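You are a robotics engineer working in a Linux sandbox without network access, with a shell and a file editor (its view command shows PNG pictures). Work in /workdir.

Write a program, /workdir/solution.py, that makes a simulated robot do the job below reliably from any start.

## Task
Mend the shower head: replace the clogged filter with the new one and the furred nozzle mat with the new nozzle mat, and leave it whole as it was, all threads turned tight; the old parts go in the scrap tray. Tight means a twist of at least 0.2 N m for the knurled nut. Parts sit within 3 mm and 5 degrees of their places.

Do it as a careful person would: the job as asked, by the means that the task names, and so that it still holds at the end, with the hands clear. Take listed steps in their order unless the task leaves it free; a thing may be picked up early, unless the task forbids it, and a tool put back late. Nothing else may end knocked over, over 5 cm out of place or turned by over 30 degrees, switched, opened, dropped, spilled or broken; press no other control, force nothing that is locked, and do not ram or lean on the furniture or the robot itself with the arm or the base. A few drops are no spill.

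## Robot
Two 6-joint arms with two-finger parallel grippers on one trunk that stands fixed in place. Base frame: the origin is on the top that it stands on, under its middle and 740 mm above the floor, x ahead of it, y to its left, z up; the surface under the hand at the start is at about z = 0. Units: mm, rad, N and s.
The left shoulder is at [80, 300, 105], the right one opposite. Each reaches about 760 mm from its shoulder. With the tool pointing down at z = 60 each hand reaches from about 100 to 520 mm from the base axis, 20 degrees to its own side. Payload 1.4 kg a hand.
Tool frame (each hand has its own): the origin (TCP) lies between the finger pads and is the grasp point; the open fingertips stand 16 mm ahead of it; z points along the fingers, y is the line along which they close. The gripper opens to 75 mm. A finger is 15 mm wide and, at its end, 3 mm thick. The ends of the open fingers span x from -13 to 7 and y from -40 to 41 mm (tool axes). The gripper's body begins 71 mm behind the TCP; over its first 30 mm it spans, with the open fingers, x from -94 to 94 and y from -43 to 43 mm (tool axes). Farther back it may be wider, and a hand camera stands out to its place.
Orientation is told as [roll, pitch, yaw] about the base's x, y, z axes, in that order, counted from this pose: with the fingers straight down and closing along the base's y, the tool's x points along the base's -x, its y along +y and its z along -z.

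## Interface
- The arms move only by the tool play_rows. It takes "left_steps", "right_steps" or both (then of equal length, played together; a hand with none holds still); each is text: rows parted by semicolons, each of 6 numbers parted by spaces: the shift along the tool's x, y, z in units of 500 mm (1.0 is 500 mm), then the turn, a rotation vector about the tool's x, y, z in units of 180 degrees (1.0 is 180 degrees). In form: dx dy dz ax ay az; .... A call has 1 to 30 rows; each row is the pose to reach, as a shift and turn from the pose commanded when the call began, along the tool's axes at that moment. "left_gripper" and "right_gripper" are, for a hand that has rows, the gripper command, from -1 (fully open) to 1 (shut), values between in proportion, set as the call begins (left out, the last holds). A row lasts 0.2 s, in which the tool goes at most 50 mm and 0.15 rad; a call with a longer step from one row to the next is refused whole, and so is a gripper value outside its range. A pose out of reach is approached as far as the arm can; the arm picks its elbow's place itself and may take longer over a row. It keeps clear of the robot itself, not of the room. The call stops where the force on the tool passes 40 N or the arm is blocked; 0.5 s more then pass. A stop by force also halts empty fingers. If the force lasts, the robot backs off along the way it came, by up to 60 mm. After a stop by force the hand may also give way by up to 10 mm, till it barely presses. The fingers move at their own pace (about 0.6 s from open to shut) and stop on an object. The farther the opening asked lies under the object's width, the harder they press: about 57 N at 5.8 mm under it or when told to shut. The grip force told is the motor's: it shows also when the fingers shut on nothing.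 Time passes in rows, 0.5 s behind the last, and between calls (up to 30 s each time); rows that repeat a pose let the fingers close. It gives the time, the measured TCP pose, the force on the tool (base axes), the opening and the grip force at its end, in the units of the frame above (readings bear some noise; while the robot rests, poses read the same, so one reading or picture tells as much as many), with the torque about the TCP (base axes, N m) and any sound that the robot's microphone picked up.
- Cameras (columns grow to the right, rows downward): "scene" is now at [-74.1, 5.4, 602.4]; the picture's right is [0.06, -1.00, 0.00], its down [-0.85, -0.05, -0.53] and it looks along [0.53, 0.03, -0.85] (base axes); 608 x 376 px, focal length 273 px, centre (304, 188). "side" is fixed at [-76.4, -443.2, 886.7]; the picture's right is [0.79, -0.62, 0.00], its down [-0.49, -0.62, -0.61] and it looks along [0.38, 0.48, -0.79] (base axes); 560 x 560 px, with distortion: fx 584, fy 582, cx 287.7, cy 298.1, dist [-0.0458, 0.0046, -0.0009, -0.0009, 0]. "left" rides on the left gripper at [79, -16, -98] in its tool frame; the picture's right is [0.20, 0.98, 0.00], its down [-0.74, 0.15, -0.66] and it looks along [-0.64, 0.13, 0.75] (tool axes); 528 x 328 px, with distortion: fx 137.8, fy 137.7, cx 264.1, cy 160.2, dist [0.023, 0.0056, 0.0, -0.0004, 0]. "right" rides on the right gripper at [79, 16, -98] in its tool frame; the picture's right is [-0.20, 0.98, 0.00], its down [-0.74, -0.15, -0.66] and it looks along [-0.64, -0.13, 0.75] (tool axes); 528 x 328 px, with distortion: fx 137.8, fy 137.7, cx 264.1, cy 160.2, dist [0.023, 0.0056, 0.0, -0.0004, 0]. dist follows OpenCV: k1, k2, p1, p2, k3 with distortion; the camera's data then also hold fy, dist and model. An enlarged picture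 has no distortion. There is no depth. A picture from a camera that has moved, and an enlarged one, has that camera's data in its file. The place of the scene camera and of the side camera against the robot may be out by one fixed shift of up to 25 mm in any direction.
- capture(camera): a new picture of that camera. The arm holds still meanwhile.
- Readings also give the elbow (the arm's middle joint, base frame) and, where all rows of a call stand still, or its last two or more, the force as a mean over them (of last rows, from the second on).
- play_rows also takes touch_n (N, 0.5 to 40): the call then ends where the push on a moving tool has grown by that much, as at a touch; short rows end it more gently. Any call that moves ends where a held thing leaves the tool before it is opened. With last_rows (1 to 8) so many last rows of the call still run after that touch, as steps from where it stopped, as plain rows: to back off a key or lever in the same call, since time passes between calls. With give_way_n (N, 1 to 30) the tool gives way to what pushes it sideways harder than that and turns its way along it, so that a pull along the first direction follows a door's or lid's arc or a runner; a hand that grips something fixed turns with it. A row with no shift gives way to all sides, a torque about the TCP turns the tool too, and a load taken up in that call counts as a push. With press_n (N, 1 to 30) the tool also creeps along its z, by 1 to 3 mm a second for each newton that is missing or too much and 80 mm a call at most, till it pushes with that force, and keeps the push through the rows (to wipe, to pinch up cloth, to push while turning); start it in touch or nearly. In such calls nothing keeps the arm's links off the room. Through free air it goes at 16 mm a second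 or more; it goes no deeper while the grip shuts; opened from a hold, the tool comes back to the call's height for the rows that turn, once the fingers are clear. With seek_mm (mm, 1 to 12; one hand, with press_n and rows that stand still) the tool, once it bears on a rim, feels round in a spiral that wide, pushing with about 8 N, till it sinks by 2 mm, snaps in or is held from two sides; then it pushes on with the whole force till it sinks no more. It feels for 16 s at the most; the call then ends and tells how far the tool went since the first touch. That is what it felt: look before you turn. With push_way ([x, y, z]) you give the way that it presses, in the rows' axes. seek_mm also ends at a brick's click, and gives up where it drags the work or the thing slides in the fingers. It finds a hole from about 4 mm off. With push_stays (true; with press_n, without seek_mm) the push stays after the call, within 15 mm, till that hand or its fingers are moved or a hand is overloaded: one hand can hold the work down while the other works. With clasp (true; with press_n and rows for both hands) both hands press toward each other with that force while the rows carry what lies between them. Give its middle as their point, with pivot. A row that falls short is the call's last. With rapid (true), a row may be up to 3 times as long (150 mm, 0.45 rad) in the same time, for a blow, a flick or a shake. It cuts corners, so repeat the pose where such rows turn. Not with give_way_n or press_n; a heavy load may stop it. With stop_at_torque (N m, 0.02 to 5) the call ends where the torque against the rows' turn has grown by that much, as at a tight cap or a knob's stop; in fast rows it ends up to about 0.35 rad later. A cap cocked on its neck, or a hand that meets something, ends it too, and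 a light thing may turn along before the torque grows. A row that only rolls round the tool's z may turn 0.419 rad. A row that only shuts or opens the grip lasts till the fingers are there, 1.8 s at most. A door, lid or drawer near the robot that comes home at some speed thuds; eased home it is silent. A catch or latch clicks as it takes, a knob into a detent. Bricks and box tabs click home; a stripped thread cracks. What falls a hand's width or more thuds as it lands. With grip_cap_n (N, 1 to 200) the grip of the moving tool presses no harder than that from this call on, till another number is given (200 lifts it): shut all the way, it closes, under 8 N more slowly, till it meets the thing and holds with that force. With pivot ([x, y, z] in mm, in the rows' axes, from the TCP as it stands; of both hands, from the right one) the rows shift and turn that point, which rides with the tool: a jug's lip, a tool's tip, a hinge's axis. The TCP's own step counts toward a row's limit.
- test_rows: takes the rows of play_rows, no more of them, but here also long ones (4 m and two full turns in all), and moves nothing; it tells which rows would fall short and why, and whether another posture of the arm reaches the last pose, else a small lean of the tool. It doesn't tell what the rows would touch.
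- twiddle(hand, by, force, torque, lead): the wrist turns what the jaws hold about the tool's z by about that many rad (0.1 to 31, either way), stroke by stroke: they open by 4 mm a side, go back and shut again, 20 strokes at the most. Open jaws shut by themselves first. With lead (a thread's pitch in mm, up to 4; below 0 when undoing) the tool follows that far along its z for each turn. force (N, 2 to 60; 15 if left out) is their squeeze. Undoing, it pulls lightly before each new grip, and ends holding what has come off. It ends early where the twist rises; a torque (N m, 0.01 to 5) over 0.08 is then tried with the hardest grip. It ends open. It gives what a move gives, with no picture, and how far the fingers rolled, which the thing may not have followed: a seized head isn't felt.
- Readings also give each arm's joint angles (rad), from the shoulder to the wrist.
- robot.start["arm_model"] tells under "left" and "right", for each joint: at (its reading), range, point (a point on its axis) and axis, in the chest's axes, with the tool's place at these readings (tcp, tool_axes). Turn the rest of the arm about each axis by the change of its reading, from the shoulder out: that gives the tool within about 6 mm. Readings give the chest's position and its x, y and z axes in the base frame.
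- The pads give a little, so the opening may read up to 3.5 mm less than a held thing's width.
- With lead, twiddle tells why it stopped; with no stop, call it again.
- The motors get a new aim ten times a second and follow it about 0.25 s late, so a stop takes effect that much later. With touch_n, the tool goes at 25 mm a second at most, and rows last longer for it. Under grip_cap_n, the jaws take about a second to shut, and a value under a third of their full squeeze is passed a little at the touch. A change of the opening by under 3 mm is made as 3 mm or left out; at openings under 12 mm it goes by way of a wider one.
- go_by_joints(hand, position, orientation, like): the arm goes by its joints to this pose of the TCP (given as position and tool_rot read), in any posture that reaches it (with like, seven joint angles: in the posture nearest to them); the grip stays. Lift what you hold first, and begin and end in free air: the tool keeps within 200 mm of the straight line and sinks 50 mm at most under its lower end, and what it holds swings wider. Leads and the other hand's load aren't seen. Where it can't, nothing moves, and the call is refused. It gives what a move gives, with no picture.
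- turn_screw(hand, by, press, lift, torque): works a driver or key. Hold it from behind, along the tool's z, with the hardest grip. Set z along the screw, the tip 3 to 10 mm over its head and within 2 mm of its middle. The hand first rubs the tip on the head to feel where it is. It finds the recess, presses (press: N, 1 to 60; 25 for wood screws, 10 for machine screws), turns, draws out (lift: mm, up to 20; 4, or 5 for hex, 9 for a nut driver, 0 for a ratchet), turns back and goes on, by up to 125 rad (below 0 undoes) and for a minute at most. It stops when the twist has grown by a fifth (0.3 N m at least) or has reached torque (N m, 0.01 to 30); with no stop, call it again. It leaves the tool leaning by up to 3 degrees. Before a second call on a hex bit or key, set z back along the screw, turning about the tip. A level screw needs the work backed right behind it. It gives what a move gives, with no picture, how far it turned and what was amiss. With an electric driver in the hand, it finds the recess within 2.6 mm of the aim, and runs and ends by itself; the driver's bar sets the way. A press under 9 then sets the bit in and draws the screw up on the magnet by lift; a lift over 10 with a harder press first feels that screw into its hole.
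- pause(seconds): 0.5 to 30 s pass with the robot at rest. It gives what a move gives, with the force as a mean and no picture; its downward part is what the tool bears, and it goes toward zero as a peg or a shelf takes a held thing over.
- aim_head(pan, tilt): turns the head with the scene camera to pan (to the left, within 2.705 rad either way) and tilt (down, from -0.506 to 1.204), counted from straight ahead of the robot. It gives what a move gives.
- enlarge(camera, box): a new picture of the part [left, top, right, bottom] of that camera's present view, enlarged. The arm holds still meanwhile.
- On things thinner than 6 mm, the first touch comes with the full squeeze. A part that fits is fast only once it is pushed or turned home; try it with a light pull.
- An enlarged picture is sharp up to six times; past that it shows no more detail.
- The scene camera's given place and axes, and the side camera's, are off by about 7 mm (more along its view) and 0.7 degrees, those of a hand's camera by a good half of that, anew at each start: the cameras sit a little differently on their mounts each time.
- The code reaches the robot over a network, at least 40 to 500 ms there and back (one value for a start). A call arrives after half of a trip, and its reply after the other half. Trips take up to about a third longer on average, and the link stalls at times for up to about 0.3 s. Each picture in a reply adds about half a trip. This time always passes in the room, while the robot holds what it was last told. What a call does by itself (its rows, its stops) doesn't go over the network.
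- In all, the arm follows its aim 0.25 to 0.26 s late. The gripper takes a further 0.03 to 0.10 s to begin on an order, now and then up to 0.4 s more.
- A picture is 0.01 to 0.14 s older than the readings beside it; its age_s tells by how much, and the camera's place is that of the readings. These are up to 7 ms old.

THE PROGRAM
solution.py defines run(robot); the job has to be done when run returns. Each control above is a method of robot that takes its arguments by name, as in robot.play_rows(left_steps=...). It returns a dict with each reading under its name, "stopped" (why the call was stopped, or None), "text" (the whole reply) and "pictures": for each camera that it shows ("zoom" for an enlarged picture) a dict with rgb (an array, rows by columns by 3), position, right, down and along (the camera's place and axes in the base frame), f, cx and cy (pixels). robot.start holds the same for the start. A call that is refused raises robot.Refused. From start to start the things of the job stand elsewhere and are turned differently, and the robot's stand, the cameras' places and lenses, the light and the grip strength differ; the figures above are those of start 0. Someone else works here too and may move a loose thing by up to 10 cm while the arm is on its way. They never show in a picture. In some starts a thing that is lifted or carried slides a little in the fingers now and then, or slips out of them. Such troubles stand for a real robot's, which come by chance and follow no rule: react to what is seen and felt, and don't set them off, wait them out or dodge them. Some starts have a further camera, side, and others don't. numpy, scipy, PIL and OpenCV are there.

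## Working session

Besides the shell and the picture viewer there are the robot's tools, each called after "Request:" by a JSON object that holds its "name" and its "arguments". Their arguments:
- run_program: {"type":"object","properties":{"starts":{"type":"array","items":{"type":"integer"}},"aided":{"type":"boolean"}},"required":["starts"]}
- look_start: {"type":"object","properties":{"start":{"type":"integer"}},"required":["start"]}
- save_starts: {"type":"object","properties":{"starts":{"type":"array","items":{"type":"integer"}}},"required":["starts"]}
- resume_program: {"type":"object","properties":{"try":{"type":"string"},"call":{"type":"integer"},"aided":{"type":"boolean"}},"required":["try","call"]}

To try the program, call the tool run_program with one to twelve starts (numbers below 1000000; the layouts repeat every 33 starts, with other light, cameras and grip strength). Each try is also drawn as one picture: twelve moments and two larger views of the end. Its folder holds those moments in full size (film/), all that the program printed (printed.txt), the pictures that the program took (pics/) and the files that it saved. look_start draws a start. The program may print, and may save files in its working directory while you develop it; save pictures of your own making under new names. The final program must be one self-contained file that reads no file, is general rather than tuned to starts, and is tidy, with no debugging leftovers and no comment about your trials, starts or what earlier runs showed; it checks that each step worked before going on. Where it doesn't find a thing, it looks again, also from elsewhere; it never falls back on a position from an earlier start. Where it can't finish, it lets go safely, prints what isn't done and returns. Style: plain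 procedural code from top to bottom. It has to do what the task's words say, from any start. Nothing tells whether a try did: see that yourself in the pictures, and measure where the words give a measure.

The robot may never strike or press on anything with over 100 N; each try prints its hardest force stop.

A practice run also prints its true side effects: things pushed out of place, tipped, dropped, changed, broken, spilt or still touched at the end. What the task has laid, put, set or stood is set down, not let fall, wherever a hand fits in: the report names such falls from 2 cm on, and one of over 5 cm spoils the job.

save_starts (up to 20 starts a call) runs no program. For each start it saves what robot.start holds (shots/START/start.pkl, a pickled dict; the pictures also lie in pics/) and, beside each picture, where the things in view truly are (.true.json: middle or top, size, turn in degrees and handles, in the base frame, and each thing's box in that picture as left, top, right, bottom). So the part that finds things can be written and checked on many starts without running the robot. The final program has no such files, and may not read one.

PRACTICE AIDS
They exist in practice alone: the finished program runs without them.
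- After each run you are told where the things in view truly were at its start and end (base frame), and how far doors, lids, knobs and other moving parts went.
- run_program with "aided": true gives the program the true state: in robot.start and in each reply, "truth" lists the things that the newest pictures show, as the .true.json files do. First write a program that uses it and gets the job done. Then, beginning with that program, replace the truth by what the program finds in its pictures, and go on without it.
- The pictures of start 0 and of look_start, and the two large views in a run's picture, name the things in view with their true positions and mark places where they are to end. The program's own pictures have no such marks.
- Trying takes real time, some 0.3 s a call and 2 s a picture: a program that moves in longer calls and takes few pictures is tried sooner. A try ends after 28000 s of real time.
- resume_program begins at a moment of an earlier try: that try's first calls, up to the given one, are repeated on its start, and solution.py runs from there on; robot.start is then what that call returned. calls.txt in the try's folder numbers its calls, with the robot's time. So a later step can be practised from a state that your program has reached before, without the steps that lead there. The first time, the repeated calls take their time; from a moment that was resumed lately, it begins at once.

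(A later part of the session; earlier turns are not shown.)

```bash
cd /workdir/dev && sed -n 1,420p p3_job.py
```

```text
# ---------------------------------------------------------------- the table

CELL = 4.0
TABLE = grid(np.array([200.0, 0.0, 0.0]), 800, CELL)


def kind_of(name):
    return name.split()[-1]


def radius_of(name):
    return CIRCLES[kind_of(name)][0][0]


def apart(points, place):
    return np.linalg.norm((np.asarray(points) - place)[..., :2], axis=-1)


def room_in(free):
    return cv2.distanceTransform(free.astype(np.uint8), cv2.DIST_L2, 5) * CELL


def on_map(cells, points):
    return sample(cells.astype(np.float32), (points - TABLE[0, 0])[..., :2] / CELL)


def stand_place(job, arm, twist=0.0):
    """The foot of the stud's axis, as this arm reckons it with its hand at this twist."""
    if arm["stand"] is None:
        return job["places"]["head"]
    return arm["stand"]["foot"] + [np.cos(twist), np.sin(twist)] @ arm["stand"]["sway"]


def scene_picture(job, box=None):
    robot = job["robot"]
    reply = robot.enlarge(camera="scene", box=box) if box else robot.capture(camera="scene")
    return moved(prepared(reply["pictures"]["zoom" if box else "scene"]), np.eye(3), job["scene shift"])


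def behind_arms(job, picture):
    """The cells of the table that the arms hide in a scene picture."""
    mask = np.zeros(picture["rgb"].shape[:2], np.float32)
    for arm in job["arms"]:
        tcp, axes, _, points = chain(arm, read_joints(arm))
        knots = [np.r_[arm["foot"], 0], *points, tcp, tcp + axes @ arm["camera"]["position"]]
        for point in np.linspace(knots[:-1], knots[1:], 8).reshape(-1, 3):
            depth = (point - picture["position"]) @ picture["along"]
            if depth > 50:
                cv2.circle(mask, project(picture, point).astype(int).tolist(), int(80 * picture["f"] / depth), 1, -1)
    return ~(sample(mask, project(picture, TABLE)) < 0.5)


def map_table(job):
    """Note where the table is bare and where large unknown things, like the leaflet, stand."""
    picture = scene_picture(job)
    colour, hidden = colours(picture, TABLE), behind_arms(job, picture)
    job["bare"] = is_wood(colour) | job["bare"] & hidden
    unknown = ~(is_wood(colour) | is_red(colour) | hidden)
    for name, place in job["places"].items():
        top = place + (SEAT["head"] if name == "head" else 0) * UP
        sight = top - picture["position"]
        for middle in (place, top - sight * top[2] / sight[2]):
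            unknown &= apart(TABLE, middle) > radius_of(name) + 15
    large = cv2.morphologyEx(unknown.astype(np.uint8), cv2.MORPH_OPEN, np.ones((17, 17))) > 0
    job["tall"] = large | job["tall"] & hidden
    return picture


def skyline(job, arm, without=None):
    """The height of what stands on each cell of the table."""
    heights = 400.0 * job["tall"]
    stand = stand_place(job, arm)
    things = [(place, radius_of(name), 16) for name, place in job["places"].items()
              if name != "head" and apart(place, job["places"].get(without, stand)) > 20]
    things += [(stand, 60, 88 if "frame" in job["stack"] else 80), (stand, 10, 113)]
    things += [(np.r_[other["foot"], 0], 55, 400) for other in job["arms"]]
    for place, radius, top in things:
        heights = np.maximum(heights, top * (apart(TABLE, place) < radius))
    wall = np.abs(tray_gap(TABLE, job["tray"]["place"], job["tray"]["yaw"]) + 2) < 3
    return np.maximum(heights, TRAY_RIM * wall)


def hand_outline(arm, opening):
    """Points of the open hand, and points on its camera's line of sight, in tool axes."""
    side = np.r_[np.add(FINGER_OUTLINE, [0, opening / 2, 0]), BODY_OUTLINE]
    return (np.r_[side * [1, 1, -1], side * [1, -1, -1]] + FINGERTIPS,
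            np.linspace(FINGERTIPS, arm["camera"]["position"], 12)[3:])


def grip_options(arm, axis):
    """Twists and leans to choose from; for a part that lies askew, those that lean its way."""
    if axis[2] > np.cos(0.16):
        return [(twist, lean) for lean in (LEANS[:1] if arm["held"] else LEANS) for twist in np.linspace(-1.9, 1.9, 27)]
    way, tilt = np.arctan2(axis[1], axis[0]) - polar(arm, tip_place(arm))[1], np.arccos(axis[2])
    options = [(wrapped(way + flip + swerve), -np.cos(flip) * tilt * share)
               for flip in (0, np.pi) for swerve in (0, -0.2, 0.2) for share in (1, 0.6)]
    return [option for option in options if abs(option[0]) < 1.9]


def rated_grips(job, arm, name, place, axis=UP):
    """The twists and leans for a part at a place, best first, by the room that they leave the hand."""
    kind, heights = kind_of(name), skyline(job, arm, name)
    gaps = {top: room_in(heights < top) - room_in(heights >= top) for top in np.unique(heights)[1:]}
    outline, sight = hand_outline(arm, GRIP_WIDTH[kind] + 18)
    place = place + (0 if arm["held"] else GRIP_HEIGHT[kind]) * UP
    grips, present_twist = [], hand_twist(arm)
    for twist, lean in grip_options(arm, axis):
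        posed = leaning(arm, lean)
        tcp, axes = chain(arm, posture(posed, place, twist) + arm["slack"])[:2]
        points = (tcp + np.r_[outline, sight] @ axes.T)[None]
        room = np.min([np.maximum(on_map(gap, points), 2 * (points[..., 2] - top)) for top, gap in gaps.items()], 0)[0]
        score = min(room[:len(outline)].min(), 25) + 0.4 * min(room[len(outline):].min(), 15)
        score -= 85 * np.arccos(min(1, -axes[2] @ posed["lean"][:, 2]))
        score -= 1.5 * abs(twist - present_twist) + 18 * abs(abs(lean) - np.arccos(axis[2])) ** 0.5
        score -= sum(4 + 25 * np.exp(-6 * (twist - failed) ** 2) for hand, failed in job["failed grips"] if hand == arm["hand"])
        grips.append((score, twist, lean))
    return sorted(grips, reverse=True)


def go_over(job, arm, name, place, axis=UP):
    """Go over a place with the best grip in which the arm can come down to it; gives the twist."""
    make_way(job, arm)
    height, refused = place[2] + 45, []
    around = place + np.r_[ring(6, 30, np.arange(4) * np.pi / 2), ring(6, -3, np.arange(8) * np.pi / 4)]
    for _, twist, lean in rated_grips(job, arm, name, place, axis):
        if all(abs(twist - other[0]) > 0.2 or lean != other[1] for other in refused):
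            postures = route(job, arm, place, twist, height, lean)
            if in_reach(arm, postures[::2] + along({**leaning(arm, lean), "joints": postures[-1]}, around, twist)):
                travel(job, arm, place, twist, height, lean)
                return twist
            refused.append((twist, lean))
    job["failed grips"] += [(arm["hand"], twist) for twist, _ in refused]
    raise Trouble("the %s arm does not reach the place of the %s" % (arm["hand"], name))


def free_spot(job, name, arms):
    """A bare place for a part, in easy reach of these arms and not far to carry."""
    map_table(job)
    heights = skyline(job, arms[0], name)
    room = room_in(job["bare"] & (heights == 0)) - max(radius_of(name), 35)
    cost = apart(TABLE, tip_place(arms[0])) + 15 * np.maximum(0, 35 - room)
    cost += 5 * np.maximum(0, 135 - room_in(heights < 200)) + 5 * np.maximum(0, 100 - room_in(heights < 50))
    for arm in job["arms"]:
        distance, bearing = polar(arm, TABLE)
        if any(arm is user for user in arms):
            cost += 4 * np.maximum(0, np.abs(distance - 290) - 90)
            cost[~reaches(arm, TABLE, 20) | (np.abs(bearing) > 1.7)] = np.inf
        else:
            cost += np.clip(3 * (REACH + 30 - distance), 0, 150)
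    cost[room < 10] = np.inf
    if np.isinf(cost.min()):
        raise Trouble("there is no free place for the " + name)
    return TABLE.reshape(-1, 3)[cost.argmin()]


def safe_height(job, arm, points):
    """The height at which the hand and its load pass over everything near these points."""
    return np.interp(apart(points, stand_place(job, arm)), [150, 190], [126 if arm["stand"] else 145, CARRY_HEIGHT])


def leaning(arm, lean):
    """The arm with its hand tipped about the line of its fingers; a load is kept level instead."""
    return arm if arm["held"] else {**arm, "lean": turn([0, lean, 0])}


def route(job, arm, place, twist, height=0.0, lean=0.0):
    """Postures that rise, cross the table and end over a place, at a safe height or the one given.

    The hand turns only on the stretch that is clear of the arm's foot and of the trunk."""
    start, start_twist = tip_place(arm), hand_twist(arm)
    count = int(max(apart(start, place) / 18, abs(twist - start_twist) / 0.12, (height - start[2]) / 15)) + 2
    distance, bearing = polar(arm, np.linspace(start, place, count))
    if count > 3:
        distance, bearing = np.maximum(distance, 195), np.maximum(bearing * arm["side"], -1.15) * arm["side"]
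    middle = np.r_[arm["foot"], 0] + ring(distance, 0, bearing)
    out = np.linspace(start, middle[0], int(apart(start, middle[0]) / 18) + 1)
    back = np.linspace(place, middle[-1], int(apart(place, middle[-1]) / 18) + 1)[::-1]
    path = np.r_[out, middle, back]
    path[:, 2] = np.maximum(safe_height(job, arm, path), np.linspace(min(start[2], 150), height, len(path)))
    rise = np.linspace(start, path[0], int(abs(path[0, 2] - start[2]) / 12) + 2)
    postures = along(arm, np.r_[rise, path[1:len(out)]], start_twist)
    twists = np.r_[np.linspace(start_twist, twist, count), np.full(len(back), twist)]
    return postures + along({**leaning(arm, lean), "joints": postures[-1]}, path[len(out):], twists)


def travel(job, arm, place, twist, height=0.0, lean=0.0):
    play(arm, route(job, arm, place, twist, height, lean))
    arm["lean"] = leaning(arm, lean)["lean"]


def park(job, arm, bearing=0.2):
    if not arm["parked"] or bearing != 0.2:
        travel(job, arm, np.r_[arm["foot"], 0] + ring(195, 0, bearing * arm["side"]), 0.0, 150)
        arm["parked"] = bearing == 0.2


def make_way(job, arm):
    for other in job["arms"]:
        if other is not arm:
            park(job, other)


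def reaches(arm, place, spare=0.0):
    """Whether a place is near enough for the arm and not behind the trunk."""
    distance, bearing = polar(arm, place)
    return (distance < REACH - spare) & ((bearing * arm["side"] > -1.35) | (distance < 240))


def nearest_arm(job, place):
    return min(job["arms"], key=lambda arm: polar(arm, place)[0])


# ---------------------------------------------------------------- searching

def views(job):
    """Pictures of the table, from one standpoint after another."""
    for arm in job["arms"]:
        park(job, arm)
    picture = map_table(job)
    yield picture
    rows, columns = picture["rgb"].shape[:2]
    for left, top in ((0.25, 0.25), (0.05, 0.1), (0.45, 0.1), (0.05, 0.45), (0.45, 0.45)):
        yield scene_picture(job, [int(v) for v in np.array([left, top, left + 0.5, top + 0.5]) * [columns, rows, columns, rows]])
    if "main" in job:
        for twist in (0.0, 1.5, -1.5):
            go_to_stand(job, job["main"], twist, 140)
            yield hand_picture(job["main"])
    for arm in job["arms"]:
        make_way(job, arm)
        for bearing in (0.9, 0.3, -0.3, -0.9):
            park(job, arm, bearing)
            yield hand_picture(arm)
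            yield scene_picture(job)
        park(job, arm)
    pan, tilt = job["robot"].start["head pan, tilt"]
    for other_pan in (-0.8, 0.8):
        job["robot"].aim_head(pan=other_pan, tilt=1.0)
        picture = scene_picture(job)
        job["robot"].aim_head(pan=pan, tilt=min(tilt, 1.2))
        yield picture


def looks_like(name, picture, place):
    """Whether the colours on and around a round thing are those of the part."""
    angles, radius = np.arange(0, 6.28, 0.15), radius_of(name)
    inside = colours(picture, place + ring(radius * np.array([[0.45], [0.6], [0.75]]), CIRCLES[kind_of(name)][0][1], angles))
    around = colours(picture, place + ring(radius + np.array([[15], [25]]), 0, angles))
    coolest, warmest = WARMTH[name]
    fitting = (inside[..., 1] > coolest) & (inside[..., 1] < warmest) & ~is_red(inside)
    return fitting.mean() > 0.5 and (is_wood(around) | is_red(around)).mean() > 0.3


def spot(job, name, picture):
    """Where a picture shows the part, or None."""
    middle = np.array([250.0, 0.0, SEAT["head"] if name == "head" else 0.0])
    score, points = roundness(picture, kind_of(name), middle, 650, 2.0), grid(middle, 650, 2.0)
    taken = [(place, radius_of(other)) for other, place in job["places"].items() if other != name]
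    taken += [(place, 25) for place in job["false leads"]] + [(np.zeros(3), 70)]
    for at in peaks(score, 15, 9):
        place = points[at]
        if (score[at] > 0.45 and 90 < polar(nearest_arm(job, place), place)[0] < 600
                and all(apart(place, other) > radius for other, radius in taken) and looks_like(name, picture, place)):
            return place * [1, 1, 0]
    return None


def find(job, names):
    """Look for these things till all are found."""
    missing = list(names)
    for picture in views(job):
        for name in list(missing):
            found = fit_tray(picture, TABLE[200, 200], 700, [-8]) if name == "tray" else spot(job, name, picture)
            if found is not None:
                (job if name == "tray" else job["places"])[name] = found
                missing.remove(name)
        if not missing:
            return
    raise Trouble("found no " + " and no ".join(missing))


# ---------------------------------------------------------------- measuring from close by

def look(arm, kind, guess, half, depth):
    """Fit a part in a new picture of the hand's camera: level if it seems so, else askew."""
    picture = hand_picture(arm, guess, radius_of(kind) + half + 10)
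    fit = fit_part(picture, kind, guess, half, depth)
    if fit["share"] < 0.52:
        askew = fit_part(picture, kind, guess, half, depth, ASKEW)
        if askew["share"] > max(0.5, fit["share"] + 0.12):
            return askew
    return fit


def level_by(arm, fit, trust=1.0):
    """Put the tilt that a level thing seems to have down to the wrist; gives the thing's place anew."""
    joints = read_joints(arm)
    tcp, axes, joint_axes, _ = chain(arm, joints + arm["slack"])
    change = np.zeros(7)
    change[4:6] = np.linalg.solve(joint_axes[4:6, :2].T, np.cross(fit["axes"][:, 2], UP)[:2])
    arm["slack"] = np.clip(arm["slack"] + trust * change, -0.16, 0.16)
    new_tcp, new_axes = hand_pose(arm)
    return new_tcp + new_axes @ ((fit["place"] - tcp) @ axes)


def go_to_stand(job, arm, twist, height=0.0):
    make_way(job, arm)
    if arm["stand"]:
        arm["slack"] = arm["stand"]["slack"]
    travel(job, arm, stand_place(job, arm, twist), twist, height)


def look_at_stand(arm, kind, foot, half, depth):
    fit = look(arm, kind, foot + SEAT[kind] * UP, half, depth)
    if fit["share"] < 0.45:
        raise Trouble("the %s is not seen on the stand" % kind)
    return fit


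def fit_on_stud(picture, foot, kinds):
    """The best fit of one of these parts, on its seat or caught on the stud's shoulder."""
    levels = [(kind, SEAT[kind]) for kind in kinds]
    levels += [(kind, STUD_SHOULDER - HOLE_HEIGHT[kind]) for kind in kinds if kind in HOLE_HEIGHT]
    fit = max((fit_part(picture, kind, foot + level * UP, 4, 0) for kind, level in levels), key=lambda fit: fit["share"])
    return {**fit, "miss": fit["place"] - foot - SEAT[fit["kind"]] * UP}


def learn_stand(job, arm, twists):
    """Measure the stand with this arm by its uppermost wide part, at each of these twists of the hand."""
    kind = ("bowl", "bowl", "mat", "frame", "head")[len(job["stack"])]
    go_to_stand(job, arm, twists[0])
    foot, feet = level_by(arm, look_at_stand(arm, kind, stand_place(job, arm), 60, 20)) - SEAT[kind] * UP, []
    for twist in twists:
        glide(arm, foot + 122 * UP, twist)
        fit = look_at_stand(arm, kind, foot, 16, 8)
        feet.append((fit["place"] if feet else level_by(arm, fit)) - SEAT[kind] * UP)
    terms = np.c_[np.full(len(twists), 1000.0), np.cos(twists), np.sin(twists)]
    solution = np.linalg.lstsq(terms, np.array(feet), rcond=None)[0]
    arm["stand"] = dict(slack=arm["slack"], foot=1000 * solution[0], sway=solution[1:], looks=0)


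def check_stand(job, arm):
    """Fit the uppermost part under the nut; the rigid parts also refine the stand's place."""
    twist = WORK_TWIST * arm["side"]
    if arm["stand"] is None:
        learn_stand(job, arm, [twist])
    go_to_stand(job, arm, twist)
    stand, foot = arm["stand"], stand_place(job, arm, twist)
    play(arm, shaken(posture(arm, foot + 119 * UP, twist, arm["joints"])), 75)
    picture = hand_picture(arm, foot + SEAT["frame"] * UP, 82)
    fit = fit_on_stud(picture, foot, ["head"] if "nut" in job["stack"] else ["bowl", "mat", "frame"])
    if fit["kind"] != "mat" and fit["share"] > 0.55 and np.linalg.norm(fit["miss"] * [1, 1, 2]) < 4:
        stand["looks"] += 1
        stand["foot"] = stand["foot"] + fit["miss"] / min(stand["looks"], 3)
    if fit["kind"] == "bowl":
        inside = fit_on_stud(picture, foot, ["filter"])
        return inside if inside["share"] > 0.4 else fit
    return fit


def check_grip(arm):
    """Measure how the held part sits in the fingers."""
    kind = kind_of(arm["held"])
    tcp, axes = hand_pose(arm)
    fit = look(arm, kind, tip_place(arm), 12, 8)
    if fit["share"] < 0.3:
        raise Trouble("the %s is not seen in the hand" % arm["held"])
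    arm["tip"] = (fit["place"] - tcp) @ axes
    if kind in ("mat", "frame"):
        arm["lean"] = lean_of(fit["axes"][:, 2], axes)
        arm["spin"] = (mat_yaw(fit) + np.pi / 6 if kind == "mat" else frame_yaw(fit)) - hand_yaw(arm)
    return fit


# ---------------------------------------------------------------- taking and setting down

def holds(arm, name):
    return abs(reading(arm, "opening") - GRIP_WIDTH[kind_of(name)] + 1) < 3.5


def note_held(arm, name):
    arm["held"] = name
    arm["tip"] = FINGERTIPS + (GRIP_HEIGHT[kind_of(name)] if name else 0) * arm["lean"][:, 2]


def grasp(arm, name, place, twist):
    """Come down round a part from above and shut the fingers on it."""
    kind = kind_of(name)
    grip = place + (GRIP_HEIGHT[kind] + 4 * abs(arm["lean"][0, 2])) * UP
    set_fingers(arm, GRIP_WIDTH[kind] + 18)
    glide(arm, place + 22 * UP, twist, 12)
    settle(arm, place + 22 * UP, twist, 1.5)
    glide(arm, grip, twist, 5)
    if tip_place(arm)[2] > grip[2] + 6:
        raise Trouble("the fingers do not get down beside the " + name)
    settle(arm, grip, twist, 1.0)
    set_fingers(arm, 0)
    if not holds(arm, name):
        let_go(arm, name)
        raise Trouble("the fingers did not get the " + name)


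def let_go(arm, name):
    set_fingers(arm, min(75, max(GRIP_WIDTH[kind_of(name)], reading(arm, "opening")) + 16))
    note_held(arm, None)
    glide(arm, tip_place(arm) + 25 * UP, hand_twist(arm), 6)


def lay_down(arm, place, twist):
    """Set the held part down at a place; gives where it lies."""
    name = arm["held"]
    glide(arm, place + 18 * UP, twist, 10)
    height = sink(arm, place + 18 * UP, twist, place[2] - 30)
    if not -28 < height - place[2] < 17:
        raise Trouble("the %s finds no level rest" % name)
    place = tip_place(arm)
    let_go(arm, name)
    return place
```

```bash
cd /workdir/dev && sed -n '421,$p' p3_job.py; cat hook.py
```

```text
def set_aside(job, arm, also_for=()):
    name = arm["held"]
    place = free_spot(job, name, [arm, *also_for])
    twist = go_over(job, arm, name, place)
    check_grip(arm)
    job["places"][name] = lay_down(arm, place, twist)


def sight_part(job, arm, name, fit):
    """Note where a fitted part lies; gives its place and its axis."""
    askew = fit["axes"][2, 2] < np.cos(0.16)
    trust = 1.0 if radius_of(name) > 50 else 0.5 * (name != "nut" and arm["stand"] is None)
    job["places"][name] = level_by(arm, fit, 0.0 if askew or fit["place"][2] > 50 else trust)
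    return job["places"][name], fit["axes"][:, 2] if askew else UP


def pick_up(job, arm, name):
    """Take a loose part up, looking till it lies right under the hand."""
    kind, place, axis = kind_of(name), job["places"][name], UP
    if arm["stand"] is None and apart(place, job["places"]["head"]) < 150:
        learn_stand(job, arm, [WORK_TWIST * arm["side"]])
    place = np.r_[place[:2], 92 * (apart(place, stand_place(job, arm)) < 50)]
    for _ in range(6):
        twist = go_over(job, arm, name, place, axis)
        set_fingers(arm, GRIP_WIDTH[kind] + 18)
        first = look(arm, kind, place, 60, 20)
        if first["share"] < 0.4:
            job["false leads"].append(job["places"].pop(name))
            raise Trouble("the %s is not where it was thought to be" % name)
        before, axis_before = place, axis
        place, axis = sight_part(job, arm, name, first)
        if apart(place, before) > 15 or axis @ axis_before < np.cos(0.15):
            continue
        glide(arm, place + (28 + 20 * np.arccos(axis[2])) * UP, twist, 12)
        second = look(arm, kind, place, 25, 12)
        job["failed grips"].append((arm["hand"], twist))
        if second["share"] > 0.6 * first["share"] and apart(second["place"], place) < 12:
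            break
    else:
        raise Trouble("the %s does not stay in one place" % name)
    place, axis = sight_part(job, arm, name, second)
    grasp(arm, name, place + GRIP_HEIGHT[kind] * (axis - UP), twist)
    note_held(arm, name)
    del job["places"][name], job["failed grips"][:]
    glide(arm, place + 25 * UP, twist, 6)
    if axis[2] < 1:
        arm["lean"] = lean_of(axis, hand_pose(arm)[1])
        glide(arm, place + 35 * UP, twist, 6)
    check_grip(arm)


def take_off(job, arm, name):
    """Take the uppermost part off the stud."""
    kind, twist = kind_of(name), WORK_TWIST * arm["side"]
    fit = check_stand(job, arm)
    if kind == "nut":
        job.setdefault("spokes", frame_yaw(fit))
        twist = unscrew(job, arm)
    else:
        raised = fit["miss"][2] * (fit["kind"] == kind and fit["miss"][2] > 10)
        grasp(arm, name, stand_place(job, arm, twist) + (SEAT[kind] + raised) * UP, twist)
    note_held(arm, job["stack"].pop())
    foot = stand_place(job, arm, twist)
    if kind == "frame":
        # A mat that rises with the frame is shaken off while the stud still guides it.
        for height in (STUD_TOP - 3, STUD_TOP + 2, STUD_TOP + 7):
            glide(arm, foot + height * UP, twist, 3)
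            settle(arm, foot + height * UP, twist, 0.8)
    glide(arm, foot + (STUD_TOP + (27 if kind == "frame" else 12)) * UP, twist, 3)
    if not holds(arm, name):
        raise Trouble("the %s stayed on the stud" % name)


def find_again(job, name):
    """Look for a lost part all over the table, and then under the frame, to which a mat can cling."""
    try:
        find(job, [name])
    except Trouble:
        if "frame" not in job["places"]:
            raise
        job["places"][name] = job["places"]["frame"]
        move_part(job, "frame", set_aside)


def choose_taker(job, arm, name):
    """The arm that is to take a part up: this one, unless the other is much better placed."""
    head = job["places"]["head"]
    if name in job["stack"]:
        return arm if reaches(arm, head, 20) else job["main"]
    if name not in job["places"]:
        find_again(job, name)
    place = job["places"][name]
    if apart(place, head) < 50:
        return job["main"]
    able = [other for other in job["arms"] if reaches(other, place)] or [nearest_arm(job, place)]
    return max(able, key=lambda other: rated_grips(job, other, name, place)[0][0] + 14 * (other is arm))


def fetch(job, arm, name):
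    """Get a part upright into this hand, by way of a free place on the table if need be."""
    for _ in range(4):
        taker = next((other for other in job["arms"] if other["held"] == name), None)
        if taker is None:
            taker = choose_taker(job, arm, name)
            (take_off if name in job["stack"] else pick_up)(job, taker, name)
        if taker is arm and arm["lean"][2, 2] > np.cos(0.1):
            return
        set_aside(job, taker, [arm])
    raise Trouble("the %s cannot be handed over" % name)


def scrap(job, arm):
    """Lay the held part on the tray's floor, the mat toward one end and the filter at the other."""
    name, settled = arm["held"], False
    for _ in range(6):
        tray = job["tray"]
        ways = ring(np.array([1, -1]), 0, tray["yaw"])
        if name == "old mat":
            job["filter end"] = min(ways, key=lambda way: abs(polar(arm, tray["place"] + 64 * way)[0] - 300))
        way = max(ways, key=lambda way: way @ job["filter end"])
        place = tray["place"] + (-21 if name == "old mat" else 63) * way + TRAY_FLOOR * UP
        if settled:
            job["places"][name] = lay_down(arm, place, hand_twist(arm))
            return
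        go_over(job, arm, name, place)
        check_grip(arm)
        seen = fit_tray(hand_picture(arm), tray["place"] * [1, 1, 0], 260, np.arange(-16, 17, 4))
        if seen is None:
            find(job, ["tray"])
        else:
            job["tray"], settled = seen, apart(seen["place"], tray["place"]) < 8
    raise Trouble("the tray does not stay in one place")


# ---------------------------------------------------------------- the stud and its thread

def search_pattern(step):
    """Offsets to try in turn round a hole's expected place."""
    return ring(step * np.sqrt(np.arange(10) / 2), 0, np.arange(10) * 2.4)


def mounting_twist(job, arm):
    """The twist at which the held part has the turn that the shower head's parts had."""
    usual, period = WORK_TWIST * arm["side"], {"mat": np.pi / 3, "frame": 2 * np.pi / 3}.get(kind_of(arm["held"]))
    if period is None:
        return usual
    twist = usual + wrapped(job["spokes"] - arm["spin"] - polar(arm, stand_place(job, arm, usual))[1] - usual, period)
    return twist - arm["side"] * period * (abs(twist) > 1.9)


def mount(job, arm):
    """Thread the held part onto the stud and lower it to its seat."""
    name = arm["held"]
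    kind = kind_of(name)
    height = mouth = STUD_TOP - HOLE_HEIGHT[kind]
    go_to_stand(job, arm, mounting_twist(job, arm))
    for offset in search_pattern(1.5):
        off_stud = height > mouth - 4
        if off_stud:
            check_grip(arm)
        twist = mounting_twist(job, arm)
        foot = stand_place(job, arm, twist) + offset
        start = foot + (mouth + 5 if off_stud else height + 3) * UP
        glide(arm, start, twist, 4)
        if off_stud:
            settle(arm, start, twist)
        height = work_down(arm, start, twist, foot[2] + SEAT[kind] + SEAT_PLAY[kind]) - foot[2]
        if height < SEAT[kind] + SEAT_PLAY[kind]:
            break
    else:
        set_aside(job, arm)
        raise Trouble("the %s does not go onto the stud" % name)
    job["stack"].append(name)
    let_go(arm, name)
    fit = check_stand(job, arm)
    if fit["kind"] != kind or fit["miss"][2] > SEAT_PLAY[kind]:
        raise Trouble("the %s does not sit on its seat" % name)


def roll(job, arm, twists, heights, offset=0.0, **limits):
    """Turn the hand about the stud from one twist and height to another."""
    count = int(abs(twists[1] - twists[0]) / 0.14) + 2
    twists = np.linspace(*twists, count)
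    places = [stand_place(job, arm, twist) + offset + height * UP for twist, height in zip(twists, np.linspace(*heights, count))]
    play(arm, along(arm, places, twists), **limits)


def grip_nut(job, arm, twist, raised):
    """Take a new grip on the nut, which stands so far over its seat; gives the height of the grip."""
    height = SEAT["nut"] + GRIP_HEIGHT["nut"] + raised
    set_fingers(arm, 50)
    roll(job, arm, (hand_twist(arm), twist), (tip_place(arm)[2] - stand_place(job, arm, twist)[2], height))
    for _ in range(3):
        settle(arm, stand_place(job, arm, twist) + height * UP, twist, 1.2)
        set_fingers(arm, 0)
        if holds(arm, "nut"):
            return height
        height += 2 if reading(arm, "opening") > GRIP_WIDTH["nut"] else -3
        set_fingers(arm, 50)
    raise Trouble("the fingers do not get the nut")


def comes_off(arm):
    """Pull lightly on the nut; the hand stays up if the nut follows."""
    start, twist, joints = tip_place(arm), hand_twist(arm), arm["joints"]
    glide(arm, start + 8 * UP, twist, 3)
    if tip_place(arm)[2] - start[2] > 4 and holds(arm, "nut"):
        return True
    play(arm, [joints] * 2)
    return False


def unscrew(job, arm):
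    """Undo the nut stroke by stroke till it comes off; gives the twist at which it did."""
    lead = PITCH * STROKE / np.pi
    for stroke in range(30):
        height = grip_nut(job, arm, -STROKE, min(0.9 * lead * stroke, 7))
        roll(job, arm, (-STROKE, STROKE), (height, height + lead))
        if comes_off(arm):
            return STROKE
    raise Trouble("the nut does not come off")


def start_nut(job, arm):
    """Set the held nut on the stud and turn it till its thread has taken."""
    for offset in search_pattern(2.2)[:7]:
        go_to_stand(job, arm, STROKE)
        foot = stand_place(job, arm, STROKE) + offset
        glide(arm, foot + (STUD_TOP + 8) * UP, STROKE)
        settle(arm, foot + (STUD_TOP + 6) * UP, STROKE)
        height = sink(arm, foot + (STUD_TOP + 6) * UP, STROKE, foot[2] + SEAT["nut"]) - foot[2]
        if height < SEAT["nut"] + 1:
            continue
        roll(job, arm, (STROKE, -STROKE), (height - 4, height - 5), offset)
        roll(job, arm, (-STROKE, -STROKE), (height - 5, height - 1), offset)
        if not comes_off(arm):
            job["stack"].append("nut")
            let_go(arm, "nut")
            return
    set_aside(job, arm)
    raise Trouble("the nut's thread does not take")


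def tighten(job, arm):
    """Run the nut down till it has stood against the torque in two strokes running."""
    lead, free_torques, firm = PITCH * STROKE / np.pi, [], 0
    while firm < 2:
        raised = max(0, 6.5 - lead * len(free_torques))
        height = grip_nut(job, arm, STROKE, raised)
        try:
            roll(job, arm, (STROKE, -STROKE), (height, height - min(lead, raised)), stop_at_torque=TIGHT)
        except Trouble:
            pass
        torque = reading(arm, "ft_torque")[2]
        if "torque" in str(arm["reply"]["stopped"]) or torque > np.median(free_torques[:8] or torque) + TIGHT:
            firm += 1
        else:
            free_torques, firm = free_torques + [torque], 0
        if len(free_torques) > 24:
            raise Trouble("the nut does not come tight")
    let_go(arm, "nut")
    if len(free_torques) < 8:
        raise Trouble("the nut binds before it is down")


def fasten(job, arm):
    start_nut(job, arm)
    tighten(job, arm)


# ---------------------------------------------------------------- the job

def on_stud(job, name):
    """Whether the part is the uppermost on the stud: the nut by feel, the others by sight."""
    arm = job["main"]
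    fit = check_stand(job, arm)
    if name != "nut":
        return fit["kind"] == kind_of(name) and fit["share"] > (0.4 if fit["kind"] == "filter" else 0.55)
    glide(arm, stand_place(job, arm, hand_twist(arm)) + (SEAT["nut"] + 9) * UP, hand_twist(arm), 5)
    set_fingers(arm, 18)
    felt = holds(arm, name)
    let_go(arm, name)
    return felt


def recover(job, name):
    """Take stock after a mishap: is the part in a hand, on the stud or loose?"""
    for arm in job["arms"]:
        if arm["held"] and holds(arm, name):
            return
        if arm["held"]:
            job["places"][name] = tip_place(arm)
        if arm["held"] or reading(arm, "grip_force") > 5:
            let_go(arm, name)
    if name in job["stack"]:
        job["stack"].remove(name)
        job["places"][name] = job["places"]["head"]
    if name in job["places"] and apart(job["places"][name], job["places"]["head"]) < 35 and on_stud(job, name):
        job["stack"].append(name)
        del job["places"][name]


def move_part(job, name, put):
    """Bring one part to where it belongs, trying again after a mishap."""
    job["false leads"], job["failed grips"] = [], []
    for attempt in range(10):
        arm = job["main"]
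        if put is scrap and not reaches(arm, job["tray"]["place"], 20):
            arm = nearest_arm(job, job["tray"]["place"])
        try:
            if attempt:
                recover(job, name)
            fetch(job, arm, name)
            put(job, arm)
            return
        except Trouble:
            if attempt == 9:
                raise


def prepare(job):
    """Clear the view, calibrate the hands' cameras and find the things of the job."""
    for arm in job["arms"]:
        start = tip_place(arm)
        glide(arm, np.r_[start[:2], max(start[2], 135)], hand_twist(arm))
        glide(arm, np.r_[arm["foot"], 150] + ring(195, 0, 0.2 * arm["side"]), 0.0, 30)
        calibrate_camera(arm)
        glide(arm, tip_place(arm), 0.0)
        arm["parked"] = True
    find(job, ["head"])
    arm = job["main"] = nearest_arm(job, job["places"]["head"])
    learn_stand(job, arm, [0.0, -STROKE * arm["side"], STROKE * arm["side"]])
    job["scene shift"] = (stand_place(job, arm) - job["places"]["head"]) * [1, 1, 0]
    job["places"]["head"] = job["places"]["head"] + job["scene shift"]
    job["bare"][:] = job["tall"][:] = False
    find(job, ["tray", "new mat", "new filter"])
    map_table(job)


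def withdraw(job, arm):
    """Set down what the hand still holds and take the hand clear."""
    try:
        if arm["held"] and arm["held"] not in job["stack"]:
            set_aside(job, arm)
        set_fingers(arm, 75)
        park(job, arm)
    except (Trouble, job["robot"].Refused) as trouble:
        print("The %s hand is not back in its place: %s." % (arm["hand"], trouble))


def run(robot):
    job = {"robot": robot, "arms": [make_arm(robot, "left"), make_arm(robot, "right")],
           "stack": ["old filter", "old mat", "frame", "nut"], "places": {}, "false leads": [], "failed grips": [],
           "scene shift": np.zeros(3), "bare": np.zeros(TABLE.shape[:2], bool), "tall": np.zeros(TABLE.shape[:2], bool)}
    steps = [("unscrewing the nut", "nut", set_aside), ("taking the frame off", "frame", set_aside),
             ("scrapping the furred mat", "old mat", scrap), ("scrapping the clogged filter", "old filter", scrap),
             ("fitting the new filter", "new filter", mount), ("fitting the new mat", "new mat", mount),
             ("refitting the frame", "frame", mount), ("tightening the nut", "nut", fasten)]
    try:
        prepare(job)
        while steps:
            move_part(job, *steps[0][1:])
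            del steps[0]
        print("The shower head is mended.")
    except (Trouble, robot.Refused) as trouble:
        print("Not done: %s, because %s." % (", ".join(step[0] for step in steps), trouble))
    for arm in sorted(job["arms"], key=lambda arm: arm["parked"]):
        withdraw(job, arm)


# ---- development hook
import pickle as _pk, time as _tm
np.set_printoptions(precision=2, suppress=True, linewidth=200)
_N = [0]; _T = {}
def log(*a):
    print(_N[0], *a, file=open("dbg.txt", "a"))
class _Spy:
    def __init__(s, r): s.r = r; s.start = r.start; s.Refused = r.Refused; _pk.dump((0, 'start', {}, _strip(r.start)), open('log.pkl', 'ab'))
    def __getattr__(s, n):
        def f(**k):
            _N[0] += 1
            r = getattr(s.r, n)(**k)
            _pk.dump((_N[0], n, k, _strip(r)), open('log.pkl', 'ab'))
            for t in r.get('truth', []):
                if 'centre' in t and 'leaf' not in t['name']:
                    v = [int(x) for x in (*t['centre'], t['yaw'], t['tilt'])]
                    if _T.get(t['name']) != v: _T[t['name']] = v; log('      TRUTH', t['name'], v)
            if r.get('stopped'): log('STOPPED', r['stopped'])
            x = [l for l in r['text'].split('\n') if l.strip() and not l.startswith(('left_', 'right_', 'chest', 'head pan', 't:', 'right joints', 'left joints', 'stops so far', 'stopped in'))]
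            if x and n == 'play_rows': log('TEXT', x)
            return r
        return f
def _strip(r):
    d = {k: v for k, v in r.items() if k != 'pictures'}
    d['pictures'] = {c: {k: v for k, v in p.items() if k != 'rgb'} for c, p in r.get('pictures', {}).items()}
    return d
_run = run
def run(robot):
    _run(_Spy(robot))
def _brief(v):
        if 'hand' in v: return v['hand'][0].upper()
        if 'arms' in v: return ''
        if 'share' in v: return 'fit%s tilt%s %.2f' % (v['place'].round(1), np.degrees(turn_between(np.eye(3), v['axes']))[:2].round(1), v['share'])
        if 'rgb' in v: return 'pic'
        return '{' + ' '.join(_brief(x) for x in v.values()) + '}'
    if isinstance(v, np.ndarray): return str(v.round(1)) if v.size < 8 else 'arr'
    if isinstance(v, (float, np.floating)): return '%.2f' % v
    if isinstance(v, (tuple, list)): return '(' + ' '.join(_brief(x) for x in v) + ')'
    return getattr(v, '__name__', str(v))
_D = [0]
def _wrap(n, pre=False):
    f = globals()[n]
    def g(*a, **k):
        head = ' ' * _D[0] + n + ' ' + ' '.join(_brief(x) for x in a)
        if pre: log(head)
        _D[0] += 1
        try: r = f(*a, **k)
        except Trouble as e:
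            if not hasattr(e, 'told'): log(head, 'TROUBLE', e); e.told = 1
            raise
        finally: _D[0] -= 1
        arm = next((x for x in a if isinstance(x, dict) and 'hand' in x), None)
        x = ''
        if n in ('settle', 'rub', 'sink', 'roll', 'comes_off', 'grasp', 'grip_nut'): x = 'at%s F%s Tz%.2f o%.1f g%.0f' % (tip_place(arm).round(1), reading(arm, 'force').round(), reading(arm, 'ft_torque')[2], reading(arm, 'opening'), reading(arm, 'grip_force'))
        if n == 'check_grip': x = 'tip%s lean%s spin%.1f' % (arm['tip'].round(1), np.degrees(turn_between(np.eye(3), arm['lean']))[:2].round(1), np.degrees(arm['spin']))
        if n == 'level_by': x = np.degrees(arm['slack'][4:6]).round(1)
        if n in ('fit_part', 'fit_tray'):
            p = {k: v for k, v in a[0].items() if k != 'tones'}; p['rgb'] = cv2.imencode('.png', p['rgb'])[1]
            _pk.dump((p, a[1:], r and {k: v for k, v in r.items() if k != 'picture'}), open('fit_%04d_%s.pkl' % (_N[0], a[1] if n == 'fit_part' else 'tray'), 'wb'))
        if not pre: log(head, '->', _brief(r) if r is not None else '', x)
        return r
    g.__name__ = n; globals()[n] = g
for _n in 'move_part pick_up take_off set_aside scrap mount start_nut tighten find check_stand recover'.split():
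    if _n in globals(): _wrap(_n, True)
for _n in 'fit_part fit_tray spot settle sink roll comes_off grasp check_grip level_by free_spot go_over choose_taker rub lens_shift frame_yaw'.split():
    if _n in globals(): _wrap(_n)

_mt = map_table
def map_table(job):
    r = _mt(job); cv2.imwrite('map_%04d.png' % _N[0], np.dstack([job['bare'] * 120, job['bare'] * 120, job['tall'] * 255]).astype(np.uint8)); return r
_rg = rated_grips
def rated_grips(job, arm, *a):
    r = _rg(job, arm, *a); log('   rated', arm['hand'], np.round(r[0], 1)); return r
```

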